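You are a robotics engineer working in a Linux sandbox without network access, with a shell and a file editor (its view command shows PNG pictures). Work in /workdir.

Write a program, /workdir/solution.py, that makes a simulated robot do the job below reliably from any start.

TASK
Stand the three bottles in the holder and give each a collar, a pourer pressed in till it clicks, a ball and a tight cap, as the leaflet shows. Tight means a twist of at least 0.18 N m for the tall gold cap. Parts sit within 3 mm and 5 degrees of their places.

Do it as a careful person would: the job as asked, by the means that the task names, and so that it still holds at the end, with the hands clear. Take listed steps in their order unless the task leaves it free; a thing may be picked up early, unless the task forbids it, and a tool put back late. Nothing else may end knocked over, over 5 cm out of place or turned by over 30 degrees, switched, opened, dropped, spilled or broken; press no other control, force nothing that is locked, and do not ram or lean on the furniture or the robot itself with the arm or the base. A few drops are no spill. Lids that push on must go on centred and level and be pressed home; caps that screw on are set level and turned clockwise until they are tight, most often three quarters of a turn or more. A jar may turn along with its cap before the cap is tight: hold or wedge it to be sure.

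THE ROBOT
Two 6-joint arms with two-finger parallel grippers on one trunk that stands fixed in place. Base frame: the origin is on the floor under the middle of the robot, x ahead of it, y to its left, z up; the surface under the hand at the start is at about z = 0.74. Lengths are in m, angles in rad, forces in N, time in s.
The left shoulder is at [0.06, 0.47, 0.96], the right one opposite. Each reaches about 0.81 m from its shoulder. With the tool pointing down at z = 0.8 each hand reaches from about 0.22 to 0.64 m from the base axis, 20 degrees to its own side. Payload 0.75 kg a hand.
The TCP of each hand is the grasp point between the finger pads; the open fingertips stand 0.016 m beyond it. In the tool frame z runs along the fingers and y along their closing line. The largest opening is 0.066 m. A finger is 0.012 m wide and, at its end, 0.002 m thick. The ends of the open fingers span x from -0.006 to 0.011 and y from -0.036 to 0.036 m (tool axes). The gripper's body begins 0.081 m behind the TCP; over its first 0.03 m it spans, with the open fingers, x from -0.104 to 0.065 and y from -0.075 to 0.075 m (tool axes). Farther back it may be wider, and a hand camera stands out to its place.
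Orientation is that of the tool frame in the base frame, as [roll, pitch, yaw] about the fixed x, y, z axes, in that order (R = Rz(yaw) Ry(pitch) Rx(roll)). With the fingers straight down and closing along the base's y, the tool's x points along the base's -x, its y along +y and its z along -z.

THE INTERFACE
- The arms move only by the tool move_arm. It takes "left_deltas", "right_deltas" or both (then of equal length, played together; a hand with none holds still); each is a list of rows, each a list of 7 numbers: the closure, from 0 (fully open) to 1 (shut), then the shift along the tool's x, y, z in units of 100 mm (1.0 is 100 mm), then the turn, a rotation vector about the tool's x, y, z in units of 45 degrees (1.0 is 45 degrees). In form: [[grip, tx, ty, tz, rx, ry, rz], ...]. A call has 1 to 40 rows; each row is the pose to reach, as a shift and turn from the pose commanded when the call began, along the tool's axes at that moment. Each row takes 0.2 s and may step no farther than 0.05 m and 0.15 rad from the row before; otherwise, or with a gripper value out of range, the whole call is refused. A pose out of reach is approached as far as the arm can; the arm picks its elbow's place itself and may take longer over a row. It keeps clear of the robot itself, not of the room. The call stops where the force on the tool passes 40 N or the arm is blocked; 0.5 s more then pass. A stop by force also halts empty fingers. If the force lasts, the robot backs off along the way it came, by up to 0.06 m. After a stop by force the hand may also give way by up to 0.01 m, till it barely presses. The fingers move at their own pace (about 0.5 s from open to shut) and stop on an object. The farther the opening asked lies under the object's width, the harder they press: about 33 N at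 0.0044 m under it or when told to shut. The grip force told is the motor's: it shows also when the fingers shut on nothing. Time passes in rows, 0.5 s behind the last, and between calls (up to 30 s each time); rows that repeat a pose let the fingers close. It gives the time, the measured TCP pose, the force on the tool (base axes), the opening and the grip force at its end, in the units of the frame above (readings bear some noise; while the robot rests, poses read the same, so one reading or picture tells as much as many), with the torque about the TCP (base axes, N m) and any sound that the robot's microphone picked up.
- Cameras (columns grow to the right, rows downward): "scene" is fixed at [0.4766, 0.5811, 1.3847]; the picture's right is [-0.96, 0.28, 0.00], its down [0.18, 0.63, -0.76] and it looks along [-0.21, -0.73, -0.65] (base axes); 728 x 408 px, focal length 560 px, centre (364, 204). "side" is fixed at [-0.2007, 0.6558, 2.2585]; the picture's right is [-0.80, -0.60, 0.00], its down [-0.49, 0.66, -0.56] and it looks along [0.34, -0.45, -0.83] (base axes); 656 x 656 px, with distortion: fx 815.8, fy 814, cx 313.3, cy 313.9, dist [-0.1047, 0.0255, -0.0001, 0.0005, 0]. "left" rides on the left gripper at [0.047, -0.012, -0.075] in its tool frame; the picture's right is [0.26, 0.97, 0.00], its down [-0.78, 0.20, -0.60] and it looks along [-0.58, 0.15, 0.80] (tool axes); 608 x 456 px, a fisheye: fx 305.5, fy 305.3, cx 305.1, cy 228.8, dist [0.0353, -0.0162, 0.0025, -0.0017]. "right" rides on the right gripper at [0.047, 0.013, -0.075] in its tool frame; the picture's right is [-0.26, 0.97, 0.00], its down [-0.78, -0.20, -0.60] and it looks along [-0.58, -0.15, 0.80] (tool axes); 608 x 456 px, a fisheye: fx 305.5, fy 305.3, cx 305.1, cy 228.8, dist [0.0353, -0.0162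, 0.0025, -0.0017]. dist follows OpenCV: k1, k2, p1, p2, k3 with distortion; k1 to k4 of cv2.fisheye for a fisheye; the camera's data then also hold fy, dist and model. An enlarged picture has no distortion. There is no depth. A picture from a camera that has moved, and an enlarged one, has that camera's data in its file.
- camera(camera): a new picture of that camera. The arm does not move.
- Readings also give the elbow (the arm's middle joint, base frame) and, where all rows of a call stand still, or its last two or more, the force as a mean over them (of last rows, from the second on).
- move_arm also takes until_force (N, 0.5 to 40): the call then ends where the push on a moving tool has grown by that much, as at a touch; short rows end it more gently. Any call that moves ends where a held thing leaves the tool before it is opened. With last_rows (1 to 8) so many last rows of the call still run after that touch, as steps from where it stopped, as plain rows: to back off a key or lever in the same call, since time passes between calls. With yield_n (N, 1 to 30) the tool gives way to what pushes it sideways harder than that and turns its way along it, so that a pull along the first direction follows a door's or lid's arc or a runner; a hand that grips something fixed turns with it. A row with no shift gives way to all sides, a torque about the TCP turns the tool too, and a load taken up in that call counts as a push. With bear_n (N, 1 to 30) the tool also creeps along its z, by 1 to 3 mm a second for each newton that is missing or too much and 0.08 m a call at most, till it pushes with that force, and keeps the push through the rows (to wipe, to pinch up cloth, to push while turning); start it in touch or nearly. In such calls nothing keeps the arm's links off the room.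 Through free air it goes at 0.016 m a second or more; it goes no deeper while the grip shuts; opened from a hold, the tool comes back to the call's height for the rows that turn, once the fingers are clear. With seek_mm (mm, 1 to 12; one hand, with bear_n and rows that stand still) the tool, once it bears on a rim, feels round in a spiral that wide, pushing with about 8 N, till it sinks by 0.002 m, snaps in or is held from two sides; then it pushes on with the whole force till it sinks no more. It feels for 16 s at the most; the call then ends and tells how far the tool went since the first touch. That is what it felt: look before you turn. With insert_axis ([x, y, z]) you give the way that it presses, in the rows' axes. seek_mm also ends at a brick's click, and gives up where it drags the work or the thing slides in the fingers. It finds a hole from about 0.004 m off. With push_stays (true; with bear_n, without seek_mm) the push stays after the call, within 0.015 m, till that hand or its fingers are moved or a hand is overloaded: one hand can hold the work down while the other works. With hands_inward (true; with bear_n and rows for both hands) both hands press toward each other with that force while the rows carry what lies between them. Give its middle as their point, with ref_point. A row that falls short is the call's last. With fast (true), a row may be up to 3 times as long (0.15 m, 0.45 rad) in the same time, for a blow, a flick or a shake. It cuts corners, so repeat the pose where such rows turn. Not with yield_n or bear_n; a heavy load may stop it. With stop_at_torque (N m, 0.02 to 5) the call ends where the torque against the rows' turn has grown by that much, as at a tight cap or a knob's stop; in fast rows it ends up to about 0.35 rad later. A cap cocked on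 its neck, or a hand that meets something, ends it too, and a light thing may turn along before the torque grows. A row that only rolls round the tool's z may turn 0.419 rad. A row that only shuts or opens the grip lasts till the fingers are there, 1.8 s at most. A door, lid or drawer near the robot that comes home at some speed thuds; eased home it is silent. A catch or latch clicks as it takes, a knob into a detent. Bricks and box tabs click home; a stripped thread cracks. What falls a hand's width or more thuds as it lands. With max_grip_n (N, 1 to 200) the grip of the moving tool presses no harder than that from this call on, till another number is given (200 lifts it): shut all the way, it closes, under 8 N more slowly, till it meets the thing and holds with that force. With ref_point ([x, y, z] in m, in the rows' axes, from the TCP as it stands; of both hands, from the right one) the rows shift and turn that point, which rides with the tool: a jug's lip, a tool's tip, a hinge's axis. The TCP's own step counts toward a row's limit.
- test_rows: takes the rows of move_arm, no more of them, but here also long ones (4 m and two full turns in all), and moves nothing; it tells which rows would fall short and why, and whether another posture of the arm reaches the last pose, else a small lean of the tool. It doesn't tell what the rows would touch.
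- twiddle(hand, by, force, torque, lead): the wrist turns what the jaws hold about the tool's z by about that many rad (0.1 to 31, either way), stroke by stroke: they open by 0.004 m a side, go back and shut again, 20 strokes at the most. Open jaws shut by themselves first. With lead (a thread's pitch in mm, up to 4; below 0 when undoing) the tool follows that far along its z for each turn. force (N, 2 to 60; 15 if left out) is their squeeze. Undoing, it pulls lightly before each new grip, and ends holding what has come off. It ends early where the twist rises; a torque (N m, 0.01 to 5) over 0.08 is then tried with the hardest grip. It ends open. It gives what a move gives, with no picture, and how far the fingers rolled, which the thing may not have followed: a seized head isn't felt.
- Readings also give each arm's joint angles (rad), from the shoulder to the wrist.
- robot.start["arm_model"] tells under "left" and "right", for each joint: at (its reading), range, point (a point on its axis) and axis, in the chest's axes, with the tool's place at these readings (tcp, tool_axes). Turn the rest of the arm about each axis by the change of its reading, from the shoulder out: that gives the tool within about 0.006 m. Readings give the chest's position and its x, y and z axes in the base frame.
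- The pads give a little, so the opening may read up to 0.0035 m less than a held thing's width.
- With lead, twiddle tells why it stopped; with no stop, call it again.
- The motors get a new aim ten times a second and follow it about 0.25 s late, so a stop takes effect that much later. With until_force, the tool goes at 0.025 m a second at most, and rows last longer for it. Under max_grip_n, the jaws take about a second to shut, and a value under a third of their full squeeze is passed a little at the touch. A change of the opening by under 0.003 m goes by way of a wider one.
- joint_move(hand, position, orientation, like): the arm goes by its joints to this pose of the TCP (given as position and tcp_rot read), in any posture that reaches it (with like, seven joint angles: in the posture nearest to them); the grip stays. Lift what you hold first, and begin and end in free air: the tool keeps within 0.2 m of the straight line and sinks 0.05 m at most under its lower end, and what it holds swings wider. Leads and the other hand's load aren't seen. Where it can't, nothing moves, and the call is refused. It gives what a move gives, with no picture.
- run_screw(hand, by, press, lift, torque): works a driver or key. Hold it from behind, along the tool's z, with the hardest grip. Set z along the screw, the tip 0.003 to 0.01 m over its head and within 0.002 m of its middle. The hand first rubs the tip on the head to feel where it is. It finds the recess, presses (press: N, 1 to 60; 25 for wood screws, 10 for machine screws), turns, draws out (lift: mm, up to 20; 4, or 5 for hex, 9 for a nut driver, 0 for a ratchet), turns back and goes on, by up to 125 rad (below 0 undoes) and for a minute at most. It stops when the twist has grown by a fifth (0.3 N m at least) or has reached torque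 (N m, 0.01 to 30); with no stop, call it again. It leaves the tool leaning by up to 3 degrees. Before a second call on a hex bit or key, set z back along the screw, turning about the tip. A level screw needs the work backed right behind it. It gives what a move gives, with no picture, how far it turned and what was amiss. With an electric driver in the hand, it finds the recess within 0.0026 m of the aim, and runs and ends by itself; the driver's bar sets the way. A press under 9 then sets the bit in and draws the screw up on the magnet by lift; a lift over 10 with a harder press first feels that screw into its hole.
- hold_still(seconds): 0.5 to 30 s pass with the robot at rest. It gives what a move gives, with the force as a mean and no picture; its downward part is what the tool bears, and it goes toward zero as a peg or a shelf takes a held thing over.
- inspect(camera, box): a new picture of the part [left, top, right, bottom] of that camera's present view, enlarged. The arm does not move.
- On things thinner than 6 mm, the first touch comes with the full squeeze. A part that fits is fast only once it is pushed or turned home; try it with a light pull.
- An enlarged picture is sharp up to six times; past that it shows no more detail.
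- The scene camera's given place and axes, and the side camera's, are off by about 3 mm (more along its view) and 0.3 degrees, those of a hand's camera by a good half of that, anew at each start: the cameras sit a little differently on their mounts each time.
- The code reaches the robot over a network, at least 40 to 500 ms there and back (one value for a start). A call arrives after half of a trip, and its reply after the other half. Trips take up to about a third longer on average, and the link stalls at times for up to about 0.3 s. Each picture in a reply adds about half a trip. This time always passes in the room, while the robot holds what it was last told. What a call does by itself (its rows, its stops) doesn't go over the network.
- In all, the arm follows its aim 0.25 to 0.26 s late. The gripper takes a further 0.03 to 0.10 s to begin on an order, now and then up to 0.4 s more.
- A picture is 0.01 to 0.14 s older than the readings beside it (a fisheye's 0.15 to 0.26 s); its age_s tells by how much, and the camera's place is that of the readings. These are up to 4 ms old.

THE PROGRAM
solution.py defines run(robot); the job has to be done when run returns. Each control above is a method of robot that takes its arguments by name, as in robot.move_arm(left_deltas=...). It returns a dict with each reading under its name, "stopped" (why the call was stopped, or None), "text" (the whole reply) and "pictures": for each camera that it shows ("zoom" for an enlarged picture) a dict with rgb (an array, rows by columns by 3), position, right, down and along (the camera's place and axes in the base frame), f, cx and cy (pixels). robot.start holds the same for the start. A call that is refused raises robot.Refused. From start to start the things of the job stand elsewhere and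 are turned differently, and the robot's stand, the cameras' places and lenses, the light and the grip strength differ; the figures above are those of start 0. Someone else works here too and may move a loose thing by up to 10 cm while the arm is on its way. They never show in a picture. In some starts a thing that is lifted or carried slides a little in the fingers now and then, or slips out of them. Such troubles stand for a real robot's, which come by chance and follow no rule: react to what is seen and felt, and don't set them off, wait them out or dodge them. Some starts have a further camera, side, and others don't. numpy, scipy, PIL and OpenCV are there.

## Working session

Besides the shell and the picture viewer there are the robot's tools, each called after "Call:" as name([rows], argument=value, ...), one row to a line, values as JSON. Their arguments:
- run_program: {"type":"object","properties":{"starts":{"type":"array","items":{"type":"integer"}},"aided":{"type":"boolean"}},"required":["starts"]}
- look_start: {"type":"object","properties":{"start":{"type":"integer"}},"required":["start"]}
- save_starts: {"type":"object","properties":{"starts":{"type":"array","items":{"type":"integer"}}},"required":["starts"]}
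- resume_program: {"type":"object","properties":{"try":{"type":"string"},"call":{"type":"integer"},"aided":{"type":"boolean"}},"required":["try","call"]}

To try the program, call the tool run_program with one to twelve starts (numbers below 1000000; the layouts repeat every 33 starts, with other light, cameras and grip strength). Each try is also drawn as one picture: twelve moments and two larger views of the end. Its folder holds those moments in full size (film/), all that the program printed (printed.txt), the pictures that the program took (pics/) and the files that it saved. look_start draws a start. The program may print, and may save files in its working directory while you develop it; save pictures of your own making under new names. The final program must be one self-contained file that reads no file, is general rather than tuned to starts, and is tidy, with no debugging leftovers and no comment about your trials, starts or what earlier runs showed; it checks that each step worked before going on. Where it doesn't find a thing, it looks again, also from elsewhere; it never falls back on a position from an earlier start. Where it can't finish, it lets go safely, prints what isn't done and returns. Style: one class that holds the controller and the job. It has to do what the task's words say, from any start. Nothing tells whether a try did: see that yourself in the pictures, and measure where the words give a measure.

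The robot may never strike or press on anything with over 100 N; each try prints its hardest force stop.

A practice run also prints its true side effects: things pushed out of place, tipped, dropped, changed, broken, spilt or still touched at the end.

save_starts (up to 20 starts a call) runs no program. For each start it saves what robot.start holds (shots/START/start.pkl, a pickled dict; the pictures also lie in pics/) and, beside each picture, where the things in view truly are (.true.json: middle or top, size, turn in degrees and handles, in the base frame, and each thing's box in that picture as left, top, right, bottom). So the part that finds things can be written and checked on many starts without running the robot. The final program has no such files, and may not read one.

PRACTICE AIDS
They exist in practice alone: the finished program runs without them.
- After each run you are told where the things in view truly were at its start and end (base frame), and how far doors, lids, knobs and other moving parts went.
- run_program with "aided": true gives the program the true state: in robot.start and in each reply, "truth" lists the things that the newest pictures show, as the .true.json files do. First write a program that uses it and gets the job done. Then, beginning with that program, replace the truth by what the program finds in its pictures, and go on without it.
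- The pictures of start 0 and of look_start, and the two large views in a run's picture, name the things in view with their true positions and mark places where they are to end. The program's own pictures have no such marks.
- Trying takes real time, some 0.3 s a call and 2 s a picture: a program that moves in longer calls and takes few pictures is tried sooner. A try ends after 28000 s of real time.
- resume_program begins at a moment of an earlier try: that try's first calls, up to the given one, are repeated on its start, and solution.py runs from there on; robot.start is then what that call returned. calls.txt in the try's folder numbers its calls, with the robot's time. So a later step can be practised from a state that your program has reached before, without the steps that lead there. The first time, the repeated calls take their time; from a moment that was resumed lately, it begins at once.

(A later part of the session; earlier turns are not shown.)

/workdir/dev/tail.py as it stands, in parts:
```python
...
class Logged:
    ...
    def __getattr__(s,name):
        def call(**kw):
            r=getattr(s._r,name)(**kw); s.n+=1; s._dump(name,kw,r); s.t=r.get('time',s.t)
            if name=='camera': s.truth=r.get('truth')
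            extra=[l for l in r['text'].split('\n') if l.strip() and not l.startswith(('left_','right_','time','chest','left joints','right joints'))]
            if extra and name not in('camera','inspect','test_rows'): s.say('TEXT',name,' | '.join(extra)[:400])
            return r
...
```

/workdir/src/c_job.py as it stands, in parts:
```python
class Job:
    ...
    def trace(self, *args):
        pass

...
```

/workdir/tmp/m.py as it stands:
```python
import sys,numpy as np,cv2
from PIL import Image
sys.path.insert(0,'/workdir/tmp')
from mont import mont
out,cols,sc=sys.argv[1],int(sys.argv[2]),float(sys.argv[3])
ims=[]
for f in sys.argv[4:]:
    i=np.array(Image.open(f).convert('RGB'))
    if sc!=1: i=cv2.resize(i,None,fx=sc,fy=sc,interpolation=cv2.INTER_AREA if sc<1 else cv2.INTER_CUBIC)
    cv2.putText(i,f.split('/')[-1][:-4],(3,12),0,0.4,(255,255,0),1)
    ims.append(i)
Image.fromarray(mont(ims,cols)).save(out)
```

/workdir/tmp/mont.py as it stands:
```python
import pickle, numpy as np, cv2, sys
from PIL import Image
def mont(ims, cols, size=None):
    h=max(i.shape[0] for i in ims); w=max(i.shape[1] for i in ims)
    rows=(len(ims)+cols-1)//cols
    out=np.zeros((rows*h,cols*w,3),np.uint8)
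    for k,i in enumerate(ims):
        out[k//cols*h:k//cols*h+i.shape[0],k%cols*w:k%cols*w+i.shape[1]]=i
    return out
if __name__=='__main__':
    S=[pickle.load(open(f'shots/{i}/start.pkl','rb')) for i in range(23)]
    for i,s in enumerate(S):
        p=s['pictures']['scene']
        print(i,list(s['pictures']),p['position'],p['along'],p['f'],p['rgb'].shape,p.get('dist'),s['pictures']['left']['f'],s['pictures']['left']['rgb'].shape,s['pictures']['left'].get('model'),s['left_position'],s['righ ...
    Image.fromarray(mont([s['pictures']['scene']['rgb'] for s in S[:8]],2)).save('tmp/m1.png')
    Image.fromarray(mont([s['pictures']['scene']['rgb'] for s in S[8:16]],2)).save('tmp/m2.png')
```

Call:
run_program(starts=[0,1,4,18], aided=true)

```text
start 0: the program ran to its end; ended at 852 s after 578 calls; force stops 0; side effects: none; picture: runs/020_start0/film.png
truly, at the start (base frame, m): small red bottle middle [0.509, 0.172, 0.815], turned -25.0 degrees; neck collar middle [0.317, -0.258, 0.746], turned -42.0 degrees; valve ball middle [0.437, -0.194, 0.746], turned -162.0 degrees; small red bottle middle [0.238, 0.017, 0.815], turned -108.0 degrees; neck collar middle [0.39, -0.504, 0.746], turned -143.0 degrees; valve ball middle [0.515, 0.039, 0.746], turned 129.0 degrees; small red bottle middle [0.447, 0.079, 0.815], turned 71.0 degrees; neck collar middle [0.45, -0.406, 0.746], turned 27.0 degrees; valve ball middle [0.553, -0.107, 0.746], turned -100.0 degrees; pourer middle [0.257, -0.144, 0.753], turned 143.0 degrees; tall gold cap middle [0.565, -0.413, 0.759], turned 127.0 degrees; pourer middle [0.525, -0.317, 0.753], turned -3.0 degrees; tall gold cap middle [0.42, -0.304, 0.759], turned -87.0 degrees; pourer middle [0.409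, -0.252, 0.753], turned -12.0 degrees; tall gold cap middle [0.263, -0.347, 0.759], turned 118.0 degrees; ball rest middle [0.485, -0.08, 0.744], turned -90.0 degrees
truly, at the end (base frame, m): small red bottle middle [0.359, -0.051, 0.821], turned -116.0 degrees; neck collar middle [0.359, -0.051, 0.872], turned -103.0 degrees; valve ball middle [0.359, -0.05, 0.906], turned -148.0 degrees; small red bottle middle [0.359, -0.142, 0.821], turned -143.0 degrees; neck collar middle [0.359, -0.142, 0.872], turned -110.0 degrees; small red bottle middle [0.359, 0.042, 0.821], turned -8.0 degrees; neck collar middle [0.36, 0.042, 0.872], turned 9.0 degrees; pourer middle [0.359, -0.142, 0.898], turned 118.0 degrees; tall gold cap middle [0.359, -0.051, 0.898], turned -93.0 degrees; pourer middle [0.359, 0.042, 0.898], turned -60.0 degrees; tall gold cap middle [0.359, -0.142, 0.898], turned 91.0 degrees; pourer middle [0.359, -0.051, 0.898], turned -71.0 degrees; tall gold cap middle [0.359, 0.042, 0.898], turned 112.0 degrees
Trying again: a cap is not tight and straight yet.
All three bottles are finished.

start 1: the program crashed; ended at 505 s after 288 calls; force stops 0; side effects: none; picture: runs/020_start1/film.png
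truly, at the start (base frame, m): small red bottle middle [0.433, 0.379, 0.815], turned -156.0 degrees; neck collar middle [0.307, -0.264, 0.746], turned -79.0 degrees; valve ball middle [0.496, 0.232, 0.746], turned -103.0 degrees; small red bottle middle [0.28, 0.01, 0.815], turned 165.0 degrees; neck collar middle [0.28, -0.079, 0.746], turned 0.0 degrees; valve ball middle [0.35, -0.249, 0.746], turned -74.0 degrees; small red bottle middle [0.515, 0.06, 0.815], turned -48.0 degrees; neck collar middle [0.305, -0.184, 0.746], turned -97.0 degrees; valve ball middle [0.443, -0.358, 0.746], turned -62.0 degrees; pourer middle [0.483, -0.23, 0.753], turned -94.0 degrees; tall gold cap middle [0.474, -0.152, 0.759], turned -18.0 degrees; pourer middle [0.236, -0.217, 0.753], turned 4.0 degrees; tall gold cap middle [0.48, -0.305, 0.759], turned -140.0 degrees; pourer middle [0.626, -0.416, 0.753], turned -97.0 degrees; tall gold cap middle [0.483, -0.425, 0.759], turned 68.0 degrees; ball rest middle [0.535, -0.13, 0.744], turned -90.0 degrees
truly, at the end (base frame, m): small red bottle middle [0.411, -0.008, 0.821], turned 163.0 degrees; neck collar middle [0.41, -0.099, 0.872], turned -69.0 degrees; valve ball middle [0.496, 0.232, 0.746], turned -103.0 degrees; small red bottle middle [0.41, -0.193, 0.821], turned 130.0 degrees; neck collar middle [0.411, -0.007, 0.872], turned 31.0 degrees; valve ball middle [0.35, -0.249, 0.746], turned -74.0 degrees; small red bottle middle [0.41, -0.099, 0.821], turned -68.0 degrees; neck collar middle [0.41, -0.193, 0.872], turned -106.0 degrees; valve ball middle [0.443, -0.358, 0.746], turned -62.0 degrees; pourer middle [0.521, 0.134, 0.753], turned 37.0 degrees; tall gold cap middle [0.368, -0.414, 0.759], turned -49.0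 degrees; pourer middle [0.41, -0.099, 0.898], turned 15.0 degrees; tall gold cap middle [0.48, -0.305, 0.759], turned -140.0 degrees; pourer middle [0.41, -0.193, 0.898], turned -66.0 degrees; tall gold cap middle [0.483, -0.425, 0.759], turned 68.0 degrees
again: the left arm was stopped: out of reach.
Trying again: the left arm was stopped: out of reach.
Trying again: the left arm was stopped: out of reach.
Trying again: the left arm was stopped: out of reach.
solution.py:767: RuntimeWarning: invalid value encountered in sqrt
  room = np.sqrt(longest ** 2 - wrist[..., 2] ** 2) / length(wrist[..., :2])
  r = _umath_linalg.det(a, signature=signature)
Traceback (most recent call last):
  File "solution.py", line 1285, in run
    Dev(Logged(robot)).run()
    ~~~~~~~~~~~~~~~~~~~~~~^^
  File "solution.py", line 1208, in run
    self.recover()
    ~~~~~~~~~~~~^^
  File "solution.py", line 1191, in recover
    self.rise(hand, 0.04)
    ~~~~~~~~~^^^^^^^^^^^^
  File "solution.py", line 759, in rise
    self.follow(hand, [(tcp + share * height * UP, tool) for share in (0.15, 0.4, 0.7, 1)], hold, push=0)
    ~~~~~~~~~~~^^^^^^^^^^^^^^^^^^^^^^^^^^^^^^^^^^^^^^^^^^^^^^^^^^^^^^^^^^^^^^^^^^^^^^^^^^^^^^^^^^^^^^^^^^
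  File "solution.py", line 708, in follow
    self.send(hand, commands + commands[-1:] * hold)
    ~~~~~~~~~^^^^^^^^^^^^^^^^^^^^^^^^^^^^^^^^^^^^^^^
  File "solution.py", line 677, in send
    count = int(max(length(tcps[1] - tcps[0]) / 0.046, length(rotvec(tools[0].T @ tools[1])) / 0.143)) + 1
                                                              ~~~~~~^^^^^^^^^^^^^^^^^^^^^^^
  File "solution.py", line 89, in rotvec
    return Rotation.from_matrix(matrix).as_rotvec()
           ~~~~~~~~~~~~~~~~~~~~^^^^^^^^
  File "scipy/spatial/transform/_rotation.pyx", line 1159, in scipy.spatial.transform._rotation.Rotation.from_matrix
numpy.linalg.LinAlgError: SVD did not converge

start 4: the program ran to its end; ended at 1870 s after 756 calls; force stops 2, the hardest at 41 N; side effects: cl ball on the floor; picture: runs/020_start4/film.png
truly, at the start (base frame, m): small red bottle middle [0.534, 0.137, 0.815], turned 170.0 degrees; neck collar middle [0.26, -0.055, 0.746], turned -117.0 degrees; valve ball middle [0.308, -0.196, 0.746], turned 90.0 degrees; small red bottle middle [0.251, 0.084, 0.815], turned 115.0 degrees; neck collar middle [0.457, -0.569, 0.746], turned 131.0 degrees; valve ball middle [0.24, -0.286, 0.746], turned -108.0 degrees; small red bottle middle [0.377, 0.069, 0.815], turned 91.0 degrees; neck collar middle [0.27, -0.454, 0.746], turned 26.0 degrees; valve ball middle [0.364, -0.048, 0.752], turned 108.0 degrees; pourer middle [0.558, -0.144, 0.753], turned -116.0 degrees; tall gold cap middle [0.438, -0.328, 0.759], turned -53.0 degrees; pourer middle [0.226, -0.34, 0.753], turned -80.0 degrees; tall gold cap middle [0.499, -0.444, 0.759], turned 11.0 degrees; pourer middle [0.25, -0.156, 0.753], turned 107.0 degrees; tall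 gold cap middle [0.35, -0.459, 0.759], turned -125.0 degrees; ball rest middle [0.485, -0.18, 0.744], turned -90.0 degrees
truly, at the end (base frame, m): small red bottle middle [0.359, -0.058, 0.821], turned 142.0 degrees; neck collar middle [0.361, -0.151, 0.872], turned -136.0 degrees; valve ball middle [0.011, -0.65, 0.006], turned -50.0 degrees; small red bottle middle [0.36, -0.241, 0.821], turned 84.0 degrees; neck collar middle [0.36, -0.241, 0.872], turned -179.0 degrees; valve ball middle [0.36, -0.151, 0.906], turned -96.0 degrees; small red bottle middle [0.361, -0.151, 0.821], turned 83.0 degrees; neck collar middle [0.359, -0.057, 0.872], turned 52.0 degrees; valve ball middle [0.359, -0.058, 0.906], turned 125.0 degrees; pourer middle [0.361, -0.151, 0.898], turned -95.0 degrees; tall gold cap middle [0.342, -0.346, 0.759], turned -54.0 degrees; pourer middle [0.36, -0.241, 0.898], turned -72.0 degrees; tall gold cap middle [0.499, -0.444, 0.759], turned 11.0 degrees; pourer middle [0.359, -0.058, 0.898], turned 95.0 degrees; tall gold cap middle [0.35, -0.459, 0.759], turned -125.0 degrees
Trying again: something is in the way of the right hand.
Trying again: the right arm was stopped: stopped in row 1 (right hand): the force on the tool passed its limit at 40 N (the readings are from after the stop); the commanded pose is now the measured one.
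Trying again: the right arm was stopped: stopped in row 1 (right hand): the force on the tool passed its limit at 41 N (the readings are from after the stop); the commanded pose is now the measured one.
Trying again: a ball is not where it was.
Trying again: the left arm was stopped: out of reach.
Trying again: the left arm was stopped: out of reach.
Trying again: the left arm was stopped: out of reach.
Trying again: the left arm was stopped: out of reach.
Trying again: the left arm was stopped: out of reach.
Trying again: the left arm was stopped: out of reach.
Trying again: the left arm was stopped: out of reach.
Trying again: the left arm was stopped: out of reach.
Trying again: no grip found for a ball.
Trying again: no grip found for a ball.
Trying again: no grip found for a ball.
Trying again: no grip found for a ball.
Trying again: no grip found for a ball.
Trying again: no grip found for a ball.
Trying again: no grip found for a ball.
Trying again: no grip found for a ball.
Trying again: no grip found for a ball.
Trying again: no grip found for a ball.
Trying again: no grip found for a ball.
Trying again: no grip found for a ball.
Trying again: no grip found for a ball.
Trying again: no grip found for a ball.
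Trying again: no grip found for a ball.
Trying again: no grip found for a ball.
Trying again: no grip found for a ball.
Trying again: no grip found for a ball.
Trying again: no grip found for a ball.
Trying again: no grip found for a ball.
Trying again: no grip found for a ball.
Trying again: no grip found for a ball.
Trying again: no grip found for a ball.
Trying again: no grip found for a ball.
Trying again: no grip found for a ball.
Trying again: no grip found for a ball.
Trying again: no grip found for a ball.
Trying again: no grip found for a ball.
Not done: bottle place 1 has no ball; bottle place 1 has no cap; bottle place 2 has no cap; bottle place 3 has no cap.

start 18: the program ran to its end; ended at 896 s after 601 calls; force stops 2, the hardest at 40 N; side effects: none; picture: runs/020_start18/film.png
truly, at the start (base frame, m): small red bottle middle [0.352, 0.223, 0.815], turned -1.0 degrees; neck collar middle [0.433, -0.393, 0.746], turned -162.0 degrees; valve ball middle [0.324, 0.115, 0.746], turned -70.0 degrees; small red bottle middle [0.386, -0.157, 0.815], turned 59.0 degrees; neck collar middle [0.509, -0.38, 0.746], turned 38.0 degrees; valve ball middle [0.457, -0.287, 0.746], turned -132.0 degrees; small red bottle middle [0.381, 0.031, 0.815], turned -55.0 degrees; neck collar middle [0.602, -0.443, 0.746], turned -87.0 degrees; valve ball middle [0.382, -0.411, 0.746], turned -50.0 degrees; pourer middle [0.494, -0.447, 0.753], turned -82.0 degrees; tall gold cap middle [0.653, -0.381, 0.759], turned -37.0 degrees; pourer middle [0.362, -0.039, 0.753], turned -5.0 degrees; tall gold cap middle [0.302, -0.518, 0.759], turned 48.0 degrees; pourer middle [0.548, -0.256, 0.753], turned 0.0 degrees; tall gold cap middle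 [0.4, -0.31, 0.759], turned 5.0 degrees; ball rest middle [0.585, -0.13, 0.744], turned -90.0 degrees
truly, at the end (base frame, m): small red bottle middle [0.46, -0.009, 0.821], turned -49.0 degrees; neck collar middle [0.46, -0.193, 0.872], turned 135.0 degrees; valve ball middle [0.46, -0.009, 0.906], turned -6.0 degrees; small red bottle middle [0.46, -0.193, 0.821], turned -35.0 degrees; neck collar middle [0.46, -0.101, 0.872], turned 14.0 degrees; valve ball middle [0.459, -0.101, 0.906], turned -177.0 degrees; small red bottle middle [0.46, -0.101, 0.821], turned 159.0 degrees; neck collar middle [0.46, -0.009, 0.872], turned -103.0 degrees; valve ball middle [0.46, -0.192, 0.906], turned -59.0 degrees; pourer middle [0.46, -0.193, 0.898], turned -137.0 degrees; tall gold cap middle [0.46, -0.009, 0.898], turned 106.0 degrees; pourer middle [0.46, -0.101, 0.898], turned 67.0 degrees; tall gold cap middle [0.46, -0.101, 0.898], turned -145.0 degrees; pourer middle [0.46, -0.009, 0.898], turned -101.0 degrees; tall gold cap middle [0.46, -0.193, 0.898], turned 102.0 degrees
Trying again: the right arm was stopped: stopped in row 3 (right hand): the force on the tool passed its limit at 40 N (the readings are from after the stop); the commanded pose is now the measured one.
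Trying again: the right arm was stopped: stopped in row 3 (right hand): the force on the tool passed its limit at 40 N (the readings are from after the stop); the commanded pose is now the measured one.
Trying again: a bottle did not go in.
Trying again: a pourer is not where it was.
Trying again: a pourer is not where it was.
Trying again: something is in the way of the right hand.
All three bottles are finished.
```

```bash
cd /workdir; grep -E "turn az|strokes|SETBACK" runs/020_start0/trace.txt | grep -v "push None" | cut -c1-190; grep -B4 SETBACK runs/020_start0/trace.txt | cut -c1-250
```

```text
294 421/733 strokes (np.float64(5.699999999999999), 'right', np.float64(0.0), np.float64(3.629212655651489), np.float64(-2.0707873443485108))
305 449/784 turn az -2.07 tilt 0.000 twist 0.02 lag 0.005 push 5 Fz 4.6 [-0.2 -0.   0.9] 0.0336 bottle -168.0 tilt 0 cap [0.361, -0.141, 0.904] rel 226.0
314 474/827 turn az -2.07 tilt 0.000 twist 0.03 lag 0.006 push 5 Fz 0.2 [0.1 0.1 0.9] 0.0339 bottle 166.0 tilt 0 cap [0.36, -0.142, 0.901] rel 167.0
323 498/871 turn az -2.07 tilt 0.000 twist 0.05 lag 0.004 push 5 Fz 0.3 [0.3 0.8 1.1] 0.0339 bottle 121.0 tilt 0 cap [0.36, -0.142, 0.899] rel 63.0
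331 511/896 turn az 1.28 tilt 0.130 twist 0.01 lag -0.003 push 5 Fz 6.6 [ 12.4 -11.1   2.6] 0.0333 bottle 120.0 tilt 7 cap [0.372, -0.155, 0.901] rel 65.0
333 512/901 turn az 1.21 tilt 0.142 twist 0.03 lag 0.002 push 5 Fz 8.7 [ 13.2 -11.6   2.6] 0.0329 bottle 120.0 tilt 7 cap [0.373, -0.155, 0.901] rel 69.0
335 513/905 turn az 1.14 tilt 0.154 twist 0.05 lag 0.003 push 5 Fz 8.7 [ 14.5 -12.2   2.8] 0.0329 bottle 120.0 tilt 8 cap [0.374, -0.156, 0.901] rel 73.0
337 514/911 turn az 1.07 tilt 0.166 twist 0.08 lag -0.000 push 5 Fz 7.2 [ 15.1 -12.7   2.6] 0.0329 bottle 120.0 tilt 8 cap [0.375, -0.156, 0.901] rel 76.0
339 515/915 turn az 1.00 tilt 0.178 twist 0.03 lag 0.005 push 5 Fz 5.4 [ 15.9 -13.5   2.6] 0.0329 bottle 119.0 tilt 9 cap [0.375, -0.157, 0.901] rel 78.0
341 516/918 turn az 0.93 tilt 0.190 twist 0.04 lag 0.002 push 5 Fz 7.0 [ 17.1 -13.9   2.4] 0.0329 bottle 119.0 tilt 9 cap [0.376, -0.157, 0.901] rel 82.0
343 517/922 turn az 0.86 tilt 0.202 twist 0.06 lag 0.003 push 5 Fz 10.3 [ 18.  -14.3   2.2] 0.0329 bottle 119.0 tilt 9 cap [0.377, -0.157, 0.901] rel 86.0
345 518/926 turn az 0.79 tilt 0.210 twist 0.07 lag 0.005 push 5 Fz 9.1 [ 18.5 -14.7   2.1] 0.0333 bottle 119.0 tilt 10 cap [0.378, -0.157, 0.901] rel 89.0
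347 519/930 turn az 0.72 tilt 0.210 twist -0.06 lag 0.003 push 5 Fz 8.5 [ 18.7 -14.9   2. ] 0.0333 bottle 119.0 tilt 10 cap [0.378, -0.158, 0.901] rel 93.0
349 520/934 turn az 0.65 tilt 0.210 twist -0.07 lag -0.005 push 5 Fz 10.2 [ 18.9 -15.2   2. ] 0.0333 bottle 119.0 tilt 10 cap [0.378, -0.158, 0.901] rel 98.0
351 521/938 turn az 0.58 tilt 0.210 twist -0.01 lag 0.003 push 5 Fz 12.9 [ 19.1 -15.5   2. ] 0.0333 bottle 118.0 tilt 10 cap [0.378, -0.158, 0.901] rel 100.0
353 522/941 turn az 0.51 tilt 0.210 twist -0.05 lag 0.004 push 5 Fz 10.5 [ 19.3 -15.7   1.9] 0.0333 bottle 118.0 tilt 10 cap [0.378, -0.158, 0.901] rel 104.0
355 523/946 turn az 0.44 tilt 0.210 twist 0.04 lag 0.001 push 5 Fz 10.0 [ 19.1 -15.6   1.9] 0.0329 bottle 118.0 tilt 10 cap [0.378, -0.158, 0.901] rel 108.0
357 524/950 turn az 0.37 tilt 0.210 twist -0.06 lag -0.002 push 5 Fz 6.8 [ 19.1 -15.7   1.9] 0.0329 bottle 118.0 tilt 10 cap [0.378, -0.158, 0.901] rel 112.0
359 525/954 turn az 0.30 tilt 0.210 twist 0.05 lag 0.003 push 5 Fz 15.0 [ 19.3 -15.9   1.6] 0.0329 bottle 118.0 tilt 10 cap [0.378, -0.158, 0.901] rel 116.0
361 526/957 turn az 0.23 tilt 0.210 twist 0.04 lag 0.012 push 5 Fz 13.4 [ 19.3 -16.1   1.6] 0.0329 bottle 118.0 tilt 10 cap [0.378, -0.158, 0.901] rel 120.0
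363 528/965 turn az 0.23 tilt 0.000 twist -0.01 lag -0.002 push 4 Fz -0.5 [-0.4 -0.4 -1. ] 0.0329 bottle 118.0 tilt 0 cap [0.358, -0.142, 0.899] rel 121.0
368 532/973 SETBACK a cap is not tight and straight yet
369 534/975 strokes (np.float64(5.699999999999999), 'right', np.float64(0.0), np.float64(3.629212655651489), np.float64(-2.0707873443485108))
378 554/1013 turn az -2.07 tilt 0.000 twist 0.09 lag 0.015 push 5 Fz 1.4 [-0.2 -0.3  0.4] 0.0329 bottle -134.0 tilt 0 cap [0.36, -0.143, 0.899] rel 121.0
385 566/1036 turn az 1.28 tilt 0.130 twist 0.02 lag -0.007 push 5 Fz 4.8 [ 12.  -11.5   0.2] 0.0339 bottle -139.0 tilt 7 cap [0.372, -0.154, 0.901] rel 121.0
387 567/1040 turn az 1.21 tilt 0.142 twist 0.31 lag 0.018 push 5 Fz 4.9 [ 13.3 -12.3   0.1] 0.0339 bottle -139.0 tilt 8 cap [0.374, -0.155, 0.901] rel 124.0
389 568/1043 turn az 1.14 tilt 0.154 twist 0.38 lag 0.024 push 5 Fz 4.5 [ 13.6 -12.9   0. ] 0.0339 bottle -140.0 tilt 8 cap [0.374, -0.155, 0.901] rel 126.0
391 569/1048 turn az 1.07 tilt 0.154 twist 0.35 lag 0.022 push 5 Fz 6.4 [ 13.9 -13.3  -0. ] 0.0339 bottle -141.0 tilt 8 cap [0.375, -0.154, 0.901] rel 126.0
393 570/1052 turn az 1.00 tilt 0.154 twist 0.20 lag 0.013 push 5 Fz 4.2 [ 13.5 -13.4  -0.3] 0.0336 bottle -141.0 tilt 8 cap [0.375, -0.154, 0.901] rel 126.0
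395 571/1056 turn az 0.93 tilt 0.166 twist 0.16 lag 0.013 push 5 Fz 5.7 [ 14.1 -13.1  -0.5] 0.0336 bottle -141.0 tilt 8 cap [0.376, -0.154, 0.901] rel 126.0
397 572/1060 turn az 0.86 tilt 0.178 twist 0.20 lag 0.013 push 5 Fz 5.2 [ 14.3 -13.2  -0.6] 0.0333 bottle -141.0 tilt 8 cap [0.377, -0.154, 0.901] rel 127.0
399 573/1064 turn az 0.79 tilt 0.190 twist 0.36 lag 0.026 push 5 Fz 5.9 [ 14.3 -14.   -0.7] 0.0333 bottle -141.0 tilt 9 cap [0.378, -0.154, 0.901] rel 127.0
401 575/1072 turn az 0.79 tilt 0.000 twist 0.01 lag 0.001 push 4 Fz 0.3 [-1.5 -0.1 -2.3] 0.0329 bottle -143.0 tilt 1 cap [0.362, -0.14, 0.899] rel 126.0
427 606/1127 strokes (np.float64(5.699999999999999), 'right', np.float64(0.0), np.float64(3.749724548633753), np.float64(-1.9502754513662466))
437 630/1170 turn az -1.95 tilt 0.000 twist 0.05 lag 0.005 push 5 Fz 2.9 [-1.1 -0.7 -1.5] 0.0333 bottle -67.0 tilt 0 cap [0.36, -0.051, 0.904] rel 84.0
446 654/1214 turn az -1.95 tilt 0.000 twist 0.05 lag 0.007 push 5 Fz 2.2 [-1.3  0.7 -1.4] 0.0336 bottle -102.0 tilt 0 cap [0.36, -0.05, 0.901] rel 16.0
456 679/1269 turn az -1.95 tilt 0.000 twist 0.05 lag 0.009 push 5 Fz 0.2 [-1.1 -0.   1.4] 0.0336 bottle -109.0 tilt 0 cap [0.36, -0.052, 0.899] rel 311.0
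464 693/1295 turn az 1.40 tilt 0.130 twist 0.00 lag -0.008 push 5 Fz 9.7 [12.3 -7.6  1.4] 0.0336 bottle -111.0 tilt 7 cap [0.373, -0.06, 0.901] rel 314.0
466 694/1300 turn az 1.33 tilt 0.142 twist 0.04 lag 0.005 push 5 Fz 5.6 [13.7 -9.   1.2] 0.0336 bottle -111.0 tilt 8 cap [0.375, -0.062, 0.901] rel 318.0
468 695/1305 turn az 1.26 tilt 0.154 twist 0.05 lag 0.003 push 5 Fz 6.2 [14.8 -9.8  1.2] 0.0336 bottle -111.0 tilt 8 cap [0.375, -0.062, 0.901] rel 322.0
470 696/1310 turn az 1.19 tilt 0.166 twist 0.04 lag 0.005 push 5 Fz 4.1 [ 15.6 -10.    1.1] 0.0339 bottle -111.0 tilt 8 cap [0.376, -0.063, 0.901] rel 326.0
472 697/1314 turn az 1.12 tilt 0.178 twist 0.14 lag 0.006 push 5 Fz 4.6 [ 16.2 -10.5   0.9] 0.0339 bottle -112.0 tilt 9 cap [0.377, -0.063, 0.901] rel 328.0
474 698/1318 turn az 1.05 tilt 0.190 twist 0.13 lag 0.013 push 5 Fz 5.6 [ 16.9 -11.2   0.8] 0.0339 bottle -112.0 tilt 9 cap [0.378, -0.063, 0.901] rel 329.0
476 699/1322 turn az 0.98 tilt 0.202 twist 0.05 lag 0.006 push 5 Fz 8.6 [ 17.9 -11.6   0.6] 0.0333 bottle -112.0 tilt 9 cap [0.379, -0.062, 0.901] rel 330.0
478 700/1325 turn az 0.91 tilt 0.210 twist 0.20 lag 0.015 push 5 Fz 10.1 [ 18.3 -11.9   0.5] 0.0333 bottle -112.0 tilt 9 cap [0.379, -0.062, 0.901] rel 332.0
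480 701/1329 turn az 0.84 tilt 0.210 twist 0.33 lag 0.021 push 5 Fz 6.8 [ 18.8 -11.8   0.3] 0.0333 bottle -113.0 tilt 10 cap [0.38, -0.062, 0.901] rel 333.0
482 702/1332 turn az 0.77 tilt 0.210 twist 0.40 lag 0.028 push 5 Fz 7.6 [ 19.  -11.8   0.3] 0.0333 bottle -113.0 tilt 10 cap [0.38, -0.063, 0.901] rel 336.0
484 702/1336 turn az 0.70 tilt 0.210 twist 0.55 lag 0.043 push 5 Fz 10.2 [ 19.1 -12.    0.5] 0.0333 bottle -113.0 tilt 10 cap [0.38, -0.063, 0.901] rel 338.0
486 705/1345 turn az 0.70 tilt 0.000 twist -0.02 lag 0.007 push 4 Fz 2.2 [-1.  -0.2 -2.5] 0.0329 bottle -115.0 tilt 0 cap [0.359, -0.051, 0.899] rel 338.0
515 740/1409 strokes (np.float64(5.699999999999999), 'left', np.float64(0.0), np.float64(1.9460610966805667), np.float64(-3.7539389033194333))
526 770/1466 turn az -3.75 tilt 0.000 twist 0.03 lag -0.009 push 5 Fz 2.9 [ 0.7 -0.3 -1.4] 0.0329 bottle 35.0 tilt 0 cap [0.36, 0.043, 0.904] rel 354.0
535 795/1516 turn az -3.75 tilt 0.000 twist 0.01 lag -0.010 push 5 Fz 4.4 [ 0.7 -0.1 -1. ] 0.0333 bottle 19.0 tilt 0 cap [0.36, 0.042, 0.901] rel 306.0
545 820/1567 turn az -3.75 tilt 0.000 twist 0.08 lag -0.009 push 5 Fz 4.6 [ 0.7  0.5 -0.5] 0.0329 bottle 3.0 tilt 0 cap [0.36, 0.043, 0.899] rel 231.0
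552 832/1591 turn az -0.40 tilt 0.130 twist 0.08 lag -0.002 push 5 Fz 2.8 [-13.3  -9.1   0.8] 0.0339 bottle -2.0 tilt 7 cap [0.346, 0.033, 0.901] rel 231.0
554 833/1595 turn az -0.47 tilt 0.142 twist 0.22 lag -0.020 push 5 Fz 1.1 [-14.3 -10.2   0.7] 0.0339 bottle -2.0 tilt 8 cap [0.345, 0.032, 0.901] rel 234.0
556 834/1598 turn az -0.54 tilt 0.154 twist 0.28 lag -0.021 push 5 Fz 2.1 [-14.6 -10.4   0.6] 0.0339 bottle -2.0 tilt 8 cap [0.345, 0.031, 0.901] rel 237.0
558 835/1602 turn az -0.61 tilt 0.166 twist 0.20 lag -0.019 push 5 Fz 0.6 [-15.6 -10.6   0.5] 0.0339 bottle -3.0 tilt 8 cap [0.344, 0.031, 0.901] rel 236.0
560 836/1606 turn az -0.68 tilt 0.178 twist 0.19 lag -0.014 push 5 Fz 1.6 [-16.2 -11.2   0.3] 0.0336 bottle -3.0 tilt 8 cap [0.344, 0.029, 0.901] rel 237.0
562 837/1610 turn az -0.75 tilt 0.190 twist 0.05 lag -0.008 push 5 Fz 1.6 [-17.2 -11.2   0.3] 0.0333 bottle -3.0 tilt 8 cap [0.344, 0.028, 0.901] rel 237.0
564 838/1613 turn az -0.82 tilt 0.202 twist 0.25 lag -0.026 push 5 Fz 1.0 [-17.5 -11.7   0.3] 0.0333 bottle -4.0 tilt 9 cap [0.344, 0.027, 0.901] rel 236.0
566 839/1617 turn az -0.89 tilt 0.210 twist 0.35 lag -0.023 push 5 Fz 1.7 [-17.6 -12.6   0.4] 0.0329 bottle -4.0 tilt 9 cap [0.345, 0.026, 0.901] rel 238.0
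568 840/1621 turn az -0.96 tilt 0.210 twist 0.43 lag -0.036 push 5 Fz 5.3 [-17.5 -13.4   0.4] 0.0333 bottle -5.0 tilt 9 cap [0.345, 0.024, 0.901] rel 239.0
570 841/1625 turn az -1.03 tilt 0.210 twist 0.47 lag -0.037 push 5 Fz -0.4 [-17.4 -13.5   0.5] 0.0333 bottle -5.0 tilt 10 cap [0.345, 0.024, 0.901] rel 240.0
572 843/1631 turn az -1.03 tilt 0.000 twist 0.02 lag -0.004 push 4 Fz 0.3 [ 0.7  0.6 -0.2] 0.0333 bottle -7.0 tilt 2 cap [0.364, 0.038, 0.899] rel 240.0
363 528/965 turn az 0.23 tilt 0.000 twist -0.01 lag -0.002 push 4 Fz -0.5 [-0.4 -0.4 -1. ] 0.0329 bottle 118.0 tilt 0 cap [0.358, -0.142, 0.899] rel 121.0
366 532/971   follow r miss [-1. -4.  1. -1.  5. -0.] .--.+. F [2.0, 0.3, -7.0] w 0.0486
367 532/973 spot cap [ 0.362 -0.141  0.879] d [-0.9 -1.   1.5] score 0.80 share 1.00 col 0.96
368 532/973 TRUE [('bottle', [0.36, -0.143, 0.821], 118.0, 0, [0.746, 0.896]), ('collar', [0.359, -0.143, 0.872], 151.0, 0, [0.866, 0.879]), ('pourer', [0.36, -0.143, 0.898], 18.0, 0, [0.884, 0.911]), ('cap', [0.36, -0.143, 0.898], -3.0, 0, [0.879, 0
368 532/973 SETBACK a cap is not tight and straight yet
```

```bash
cd /workdir && cat > tmp/tr.sh <<'E'
grep -E "PICK|DELIVER|SETBACK|TEXT| new | moved " runs/$1/trace.txt | sed -e 's/np.float64//g' -e 's/the readings are from after the stop//' -e 's/the commanded pose is now the measured one//' | cut -c1-${2:-150}
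E
sh tmp/tr.sh 020_start18 | head -60
```

```text
19 42/85 PICK right bottle [ 0.386 -0.159  0.74 ] lean 0.0 az 60 cost 0.5 ring [ 0.461 -0.193  0.746]
25 66/115 DELIVER right bottle ring [ 0.461 -0.193  0.746] az 50
39 81/147 PICK right pourer [ 0.363 -0.04   0.74 ] lean -0.35 az 260 cost 7.0 spot [ 0.338 -0.454  0.74 ]
45 96/167 DELIVER right pourer spot [ 0.338 -0.454  0.74 ] az -50
56 108/193 PICK right bottle [0.382 0.031 0.74 ] lean 0.14 az 40 cost 1.2 ring [ 0.461 -0.101  0.746]
63 120/211 DELIVER right bottle ring [ 0.461 -0.101  0.746] az 30
66 124/220 TEXT move_arm stops so far: 1, the hardest at 40 N | stopped in row 3 (right hand): the force on the tool passed its limit at 40 N (); 
66 124/220 SETBACK the right arm was stopped: stopped in row 3 (right hand): the force on the tool passed its limit at 40 N (); 
67 125/222 TEXT joint_move stops so far: 1, the hardest at 40 N
68 126/224 TEXT move_arm stops so far: 1, the hardest at 40 N
68 126/224 DELIVER right bottle ring [ 0.461 -0.101  0.746] az -10
69 129/229 TEXT move_arm stops so far: 1, the hardest at 40 N
71 131/233 TEXT move_arm stops so far: 2, the hardest at 40 N | stopped in row 3 (right hand): the force on the tool passed its limit at 40 N (); 
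71 131/233 SETBACK the right arm was stopped: stopped in row 3 (right hand): the force on the tool passed its limit at 40 N (); 
72 132/235 TEXT joint_move stops so far: 2, the hardest at 40 N
73 133/238 TEXT move_arm stops so far: 2, the hardest at 40 N
73 133/238 DELIVER right bottle ring [ 0.461 -0.101  0.746] az -50
74 135/242 TEXT move_arm stops so far: 2, the hardest at 40 N
76 137/246 TEXT move_arm stops so far: 2, the hardest at 40 N
77 138/248 TEXT move_arm stops so far: 2, the hardest at 40 N
79 139/252 TEXT move_arm stops so far: 2, the hardest at 40 N
80 140/254 TEXT move_arm stops so far: 2, the hardest at 40 N
81 142/256 TEXT move_arm stops so far: 2, the hardest at 40 N
82 142/257 TEXT move_arm stops so far: 2, the hardest at 40 N
83 144/259 TEXT move_arm stops so far: 2, the hardest at 40 N
84 145/261 TEXT move_arm stops so far: 2, the hardest at 40 N
85 145/262 PICK left bottle [0.353 0.223 0.74 ] lean 0.28 az 310 cost 3.0 ring [ 0.461 -0.009  0.746]
86 150/268 TEXT move_arm stops so far: 2, the hardest at 40 N
87 154/272 TEXT move_arm stops so far: 2, the hardest at 40 N
89 156/277 TEXT move_arm stops so far: 2, the hardest at 40 N
90 157/278 TEXT move_arm stops so far: 2, the hardest at 40 N
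91 158/279 TEXT move_arm stops so far: 2, the hardest at 40 N
92 159/281 TEXT move_arm stops so far: 2, the hardest at 40 N
93 161/284 TEXT move_arm stops so far: 2, the hardest at 40 N
93 161/284 DELIVER left bottle ring [ 0.461 -0.009  0.746] az -60
94 164/290 TEXT move_arm stops so far: 2, the hardest at 40 N
96 166/296 TEXT move_arm stops so far: 2, the hardest at 40 N
97 167/297 TEXT move_arm stops so far: 2, the hardest at 40 N
98 168/299 TEXT move_arm stops so far: 2, the hardest at 40 N
100 169/303 TEXT move_arm stops so far: 2, the hardest at 40 N
101 170/306 TEXT move_arm stops so far: 2, the hardest at 40 N
102 172/308 TEXT move_arm stops so far: 2, the hardest at 40 N
103 173/310 TEXT move_arm stops so far: 2, the hardest at 40 N
103 173/310 SETBACK a bottle did not go in
104 174/313 TEXT move_arm stops so far: 2, the hardest at 40 N
104 174/313 DELIVER left bottle ring [ 0.461 -0.009  0.746] az -30
105 177/318 TEXT move_arm stops so far: 2, the hardest at 40 N
107 179/323 TEXT move_arm stops so far: 2, the hardest at 40 N
108 180/326 TEXT move_arm stops so far: 2, the hardest at 40 N
109 181/328 TEXT move_arm stops so far: 2, the hardest at 40 N
110 182/330 TEXT move_arm stops so far: 2, the hardest at 40 N
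111 183/332 TEXT move_arm stops so far: 2, the hardest at 40 N
113 184/336 TEXT move_arm stops so far: 2, the hardest at 40 N
114 185/339 TEXT move_arm stops so far: 2, the hardest at 40 N
115 186/341 TEXT move_arm stops so far: 2, the hardest at 40 N
116 188/343 TEXT move_arm stops so far: 2, the hardest at 40 N
117 188/345 TEXT move_arm stops so far: 2, the hardest at 40 N
118 190/346 TEXT move_arm stops so far: 2, the hardest at 40 N
119 191/348 TEXT move_arm stops so far: 2, the hardest at 40 N
120 191/349 PICK right collar [ 0.509 -0.383  0.74 ] lean 0.0 az 30 cost 0.5 ring [ 0.461 -0.101  0.746]
```

```bash
cd /workdir && sh tmp/tr.sh 020_start1 200 | head -40 | tail -26; echo;  sh tmp/tr.sh 020_start4 200| head -14
```

```text
138 217/385 PICK right collar [ 0.308 -0.185  0.74 ] lean 0.0 az 310 cost 2.5 ring [ 0.414 -0.193  0.746]
145 230/403 DELIVER right collar ring [ 0.414 -0.193  0.746] az -60
159 245/433 PICK right pourer [ 0.633 -0.416  0.74 ] lean 0.0 az 260 cost 0.4 ring [ 0.414 -0.193  0.746]
164 254/446 DELIVER right pourer ring [ 0.414 -0.193  0.746] az -70
171 263/464 TEXT move_arm heard: snap
176 268/473 PICK right pourer [ 0.488 -0.231  0.74 ] lean -0.35 az 270 cost 3.2 ring [ 0.413 -0.101  0.746]
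180 275/483 SETBACK the fingers missed a pourer
183 279/489 PICK right pourer [ 0.487 -0.232  0.741] lean -0.17 az 30 cost 3.3 ring [ 0.413 -0.101  0.746]
185 284/496 SETBACK a pourer is not where it was
186 286/499 PICK right pourer [ 0.24 -0.22  0.74] lean -0.35 az 340 cost 4.8 ring [ 0.413 -0.101  0.746]
191 294/510 DELIVER right pourer ring [ 0.413 -0.101  0.746] az -10
199 304/531 TEXT move_arm heard: snap
251 440/736 new pourer [0.524 0.134 0.74 ] 0.3124162202458171
251 440/736 PICK left pourer [0.524 0.134 0.74 ] lean 0.14 az 260 cost 1.7 ring [ 0.413 -0.008  0.746]
253 444/743 SETBACK a pourer is not where it was
269 484/801 TEXT move_arm left hand out of reach, approached as far as the arm can: row 4 (row 4: joint 5 at its end (1 is at the shoulder); short by 0.019 m and 0.0 rad)
269 484/801 SETBACK the left arm was stopped: out of reach
271 487/804 TEXT move_arm left hand out of reach, approached as far as the arm can: row 4 (row 4: joint 5 at its end (1 is at the shoulder); short by 0.008 m and 0.0 rad)
271 487/804 SETBACK the left arm was stopped: out of reach
273 489/807 TEXT move_arm left hand out of reach, approached as far as the arm can: row 4 (row 4: joint 5 at its end (1 is at the shoulder); short by 0.008 m and 0.0 rad)
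273 489/807 SETBACK the left arm was stopped: out of reach
275 491/809 TEXT move_arm left hand out of reach, approached as far as the arm can: row 4 (row 4: joint 5 at its end (1 is at the shoulder); short by 0.008 m and 0.0 rad)
275 491/809 SETBACK the left arm was stopped: out of reach
277 494/812 TEXT move_arm left hand out of reach, approached as far as the arm can: row 4 (row 4: joint 5 at its end (1 is at the shoulder); short by 0.017 m and 0.0 rad)
277 494/812 SETBACK the left arm was stopped: out of reach
279 496/814 TEXT move_arm left hand out of reach, approached as far as the arm can: row 3 (row 3: joint 5 at its end (1 is at the shoulder); short by 0.009 m and 0.0 rad)

19 47/90 PICK right ball [ 0.362 -0.046  0.74 ] lean 0.0 az 250 cost 8.1 spot [ 0.554 -0.382  0.74 ]
27 81/130 DELIVER right ball spot [ 0.554 -0.382  0.74 ] az -140
38 96/159 PICK right ball [ 0.308 -0.197  0.74 ] lean 0.0 az 310 cost 3.2 spot [ 0.518 -0.31   0.74 ]
48 116/185 SETBACK something is in the way of the right hand
49 118/191 PICK right ball [ 0.307 -0.197  0.74 ] lean 0.0 az 180 cost 2.9 spot [ 0.41  -0.418  0.74 ]
55 135/213 TEXT move_arm stops so far: 1, the hardest at 40 N | stopped in row 1 (right hand): the force on the tool passed its limit at 40 N (); 
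55 135/213 SETBACK the right arm was stopped: stopped in row 1 (right hand): the force on the tool passed its limit at 40 N (); 
56 136/214 TEXT joint_move stops so far: 1, the hardest at 40 N
57 137/216 TEXT move_arm stops so far: 1, the hardest at 40 N
58 138/218 TEXT move_arm stops so far: 1, the hardest at 40 N
59 140/220 TEXT move_arm stops so far: 1, the hardest at 40 N
59 140/223 PICK right ball [ 0.307 -0.196  0.74 ] lean 0.0 az 50 cost 2.9 spot [ 0.41  -0.418  0.74 ]
60 148/232 TEXT move_arm stops so far: 1, the hardest at 40 N
62 152/238 TEXT move_arm stops so far: 1, the hardest at 40 N
```

```bash
cd /workdir && sed -i "s/'left joints','right joints'))/'left joints','right joints','stops so far'))/" dev/tail.py && cat > tmp/sh.sh <<'E'
awk -v a=$2 -v b=$3 '$1>=a && $1<=b' runs/$1/trace.txt | grep -vE "stops so far: [0-9]+, the hardest at [0-9]+ N$" | sed -e 's/np.float64//g' -e 's/the readings are from after the stop//' -e 's/the commanded pose is now the measured one//' -e 's/  */ /g' | cut -c1-${4:-170}
E
sh tmp/sh.sh 020_start18 56 72;  sh tmp/sh.sh 020_start18 93 103; python tmp/m.py m1 3 0.8 runs/020_start18/v058.jpg runs/020_start18/v065.jpg runs/020_start18/v070.jpg runs/020_start18/v075.jpg runs/020_start18/v095.jpg runs/020_start18/v106.jpg
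```

```text
56 108/193 TRUE [('pourer', [0.338, -0.452, 0.753], 58.0, 0, [0.74, 0.767])]
56 108/193 plan bottle [[2.3, 1.2], [3.0, 9.1]] 0 1
56 108/193 PICK right bottle [0.382 0.031 0.74 ] lean 0.14 az 40 cost 1.2 ring [ 0.461 -0.101 0.746]
56 108/193 route right [0.384 0.032 0.924] cost 0.50 h 0.936 via [0. 0.] gap 17 slack 0.10 dips 0 18 rows 0.0s
57 114/198 follow r miss [ -2. 27. -26. 2. 13. -3.] .-+.-+ F [10.5, 15.7, 4.9] w 0.041
58 114/200 spot bottle [0.382 0.031 0.74 ] d [ 0.5 -0.4 -0.9] score 0.58 share 1.00 col 0.47
59 116/204 follow r miss [ 0. 7. -16. 1. 6. 1.] ..+.-. F [2.4, 4.1, 5.1] w 0.041
59 116/204 settle [0.6 1.6 0.7]
60 117/205 follow r miss [ 0. -3. -1. 3. 1. -4.] ...+-. F [-4.8, -5.7, 2.7] w 0.041
60 117/205 settle [-0.4 0.6 2.7]
61 118/206 follow r miss [ 0. -1. -4. 2. 0. -3.] ..-.+. F [-13.7, -21.6, -1.9] w 0.041
61 118/206 settle [-0.1 1.1 1.9]
63 120/211 follow r miss [ 0. -5. -2. -1. 1. 4.] ..-.+- F [-0.6, -0.7, -8.7] w 0.0265
63 120/211 DELIVER right bottle ring [ 0.461 -0.101 0.746] az 30
63 120/211 route right [ 0.454 -0.025 0.955] cost 0.09 h 0.967 via [0. 0.] gap 22 slack 0.02 dips 0 5 rows 0.0s
64 123/215 follow r miss [ -0. -13. 29. 1. -15. 1.] .+..-. F [4.2, 5.7, 3.4] w 0.0265
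65 123/218 held bottle mid [ 2.9 -0.4 10.3] axis [-0.131 -0.009 -0.991] score 0.49 share 0.83
65 123/218 spot ring [ 0.461 -0.101 0.746] d [ 0.5 -0.4 0.2] score 0.71 share 1.00 col 0.98
65 123/218 route right [ 0.463 -0.1 0.918] cost 0.08 h 0.957 via [0. 0.] gap 6 slack 0.20 dips 0 4 rows 0.0s
66 124/220 TEXT move_arm stops so far: 1, the hardest at 40 N | stopped in row 3 (right hand): the force on the tool passed its limit at 40 N (); 
66 124/220 SETBACK the right arm was stopped: stopped in row 3 (right hand): the force on the tool passed its limit at 40 N (); 
68 126/224 follow r miss [ 3. 4. -5. -5. 2. -0.] .+-.+- F [-20.1, -20.4, -8.5] w 0.0262
68 126/224 DELIVER right bottle ring [ 0.461 -0.101 0.746] az -10
68 126/224 route right [ 0.495 -0.072 0.932] cost 0.04 h 0.969 via [0. 0.] gap 20 slack 0.02 dips 0 8 rows 0.0s
69 129/229 follow r miss [ 2. -4. 11. 2. -10. 1.] .+..-+ F [-19.6, -18.2, -3.9] w 0.0262
70 129/231 held bottle mid [ 3.4 -0.4 8.8] axis [-0.069 0.001 -0.998] score 0.54 share 0.77
70 129/231 spot ring [ 0.461 -0.101 0.746] d [ 0. -1.1 -0.5] score 0.75 share 0.64 col 0.97
70 129/231 route right [ 0.464 -0.102 0.916] cost 0.04 h 0.933 via [0. 0.] gap 6 slack 0.18 dips 0 3 rows 0.0s
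71 131/233 TEXT move_arm stops so far: 2, the hardest at 40 N | stopped in row 3 (right hand): the force on the tool passed its limit at 40 N (); 
71 131/233 SETBACK the right arm was stopped: stopped in row 3 (right hand): the force on the tool passed its limit at 40 N (); 
93 161/284 follow l miss [-1. -9. 3. -1. 1. -7.] .---++ F [0.8, -0.1, -11.7] w 0.026
93 161/284 DELIVER left bottle ring [ 0.461 -0.009 0.746] az -60
93 161/284 route left [ 0.399 -0.062 0.934] cost 0.29 h 0.946 via [0. 0.] gap 15 slack 0.02 dips 0 11 rows 0.0s
94 164/290 follow l miss [ 5. -19. 35. 4. -10. -7.] .+..-. F [-16.0, 26.8, -6.8] w 0.026
95 164/292 held bottle mid [ 3. 0.3 11. ] axis [-0.269 -0.016 -0.963] score 0.60 share 0.83
95 164/292 spot ring [ 0.461 -0.009 0.746] d [1. 0.6 2.5] score 0.74 share 0.96 col 0.99
95 164/292 route left [ 0.463 -0.008 0.919] cost 0.08 h 0.934 via [0. 0.] gap 7 slack 0.03 dips 0 3 rows 0.0s
96 166/296 follow l miss [ 1. -14. 17. -2. -9. -2.] .-+.-- F [25.1, -28.8, -0.8] w 0.026
96 166/296 settle [ 0. -0.1 2.1]
97 167/297 follow l miss [ 1. -9. 11. -2. -5. -2.] ..-.+. F [-1.7, 0.4, -9.4] w 0.026
97 167/297 settle [-0. -0. 2.3]
98 168/299 follow l miss [ 1. -9. 12. -1. -5. -3.] ..-.+. F [18.0, -20.3, -1.9] w 0.026
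98 168/299 settle [-0.6 -0. 1.6]
99 168/301 TRUE [('bottle', [0.462, -0.008, 0.848], -12.0, 1, [0.772, 0.923])]
100 169/303 follow l miss [-1. -3. 9. -1. -3. 4.] ..+.-. F [23.6, -25.6, 1.0] w 0.026
100 169/303 lower [-0.1 -1.3 -8. ] left 19.4
101 170/306 follow l miss [-1. -1. 1. 1. 5. -4.] ..+.-. F [21.8, -25.4, -0.3] w 0.026
101 170/306 lower [ 0.1 -1.2 -17.2] left 10.2
102 172/308 follow l miss [ -3. -0. 27. -1. -14. -2.] ..+.-- F [15.6, -18.8, 0.1] w 0.026
102 172/308 lower [ 0.3 -3.2 -20. ] left 7.4
103 173/310 follow l miss [ -2. 1. 22. 0. -12. 0.] ..+.-- F [14.3, -18.3, 1.0] w 0.0257
103 173/310 lower [ 0.5 -2.5 -20.3] left 7.1
103 173/310 SETBACK a bottle did not go inTraceback (most recent call last):
    format = EXTENSION[ext]
             ~~~~~~~~~^^^^^
KeyError: ''

The above exception was the direct cause of the following exception:

Traceback (most recent call last):
  File "/workdir/tmp/m.py", line 12, in <module>
    Image.fromarray(mont(ims,cols)).save(out)
    ~~~~~~~~~~~~~~~~~~~~~~~~~~~~~~~~~~~~^^^^^
ValueError: unknown file extension: 
```

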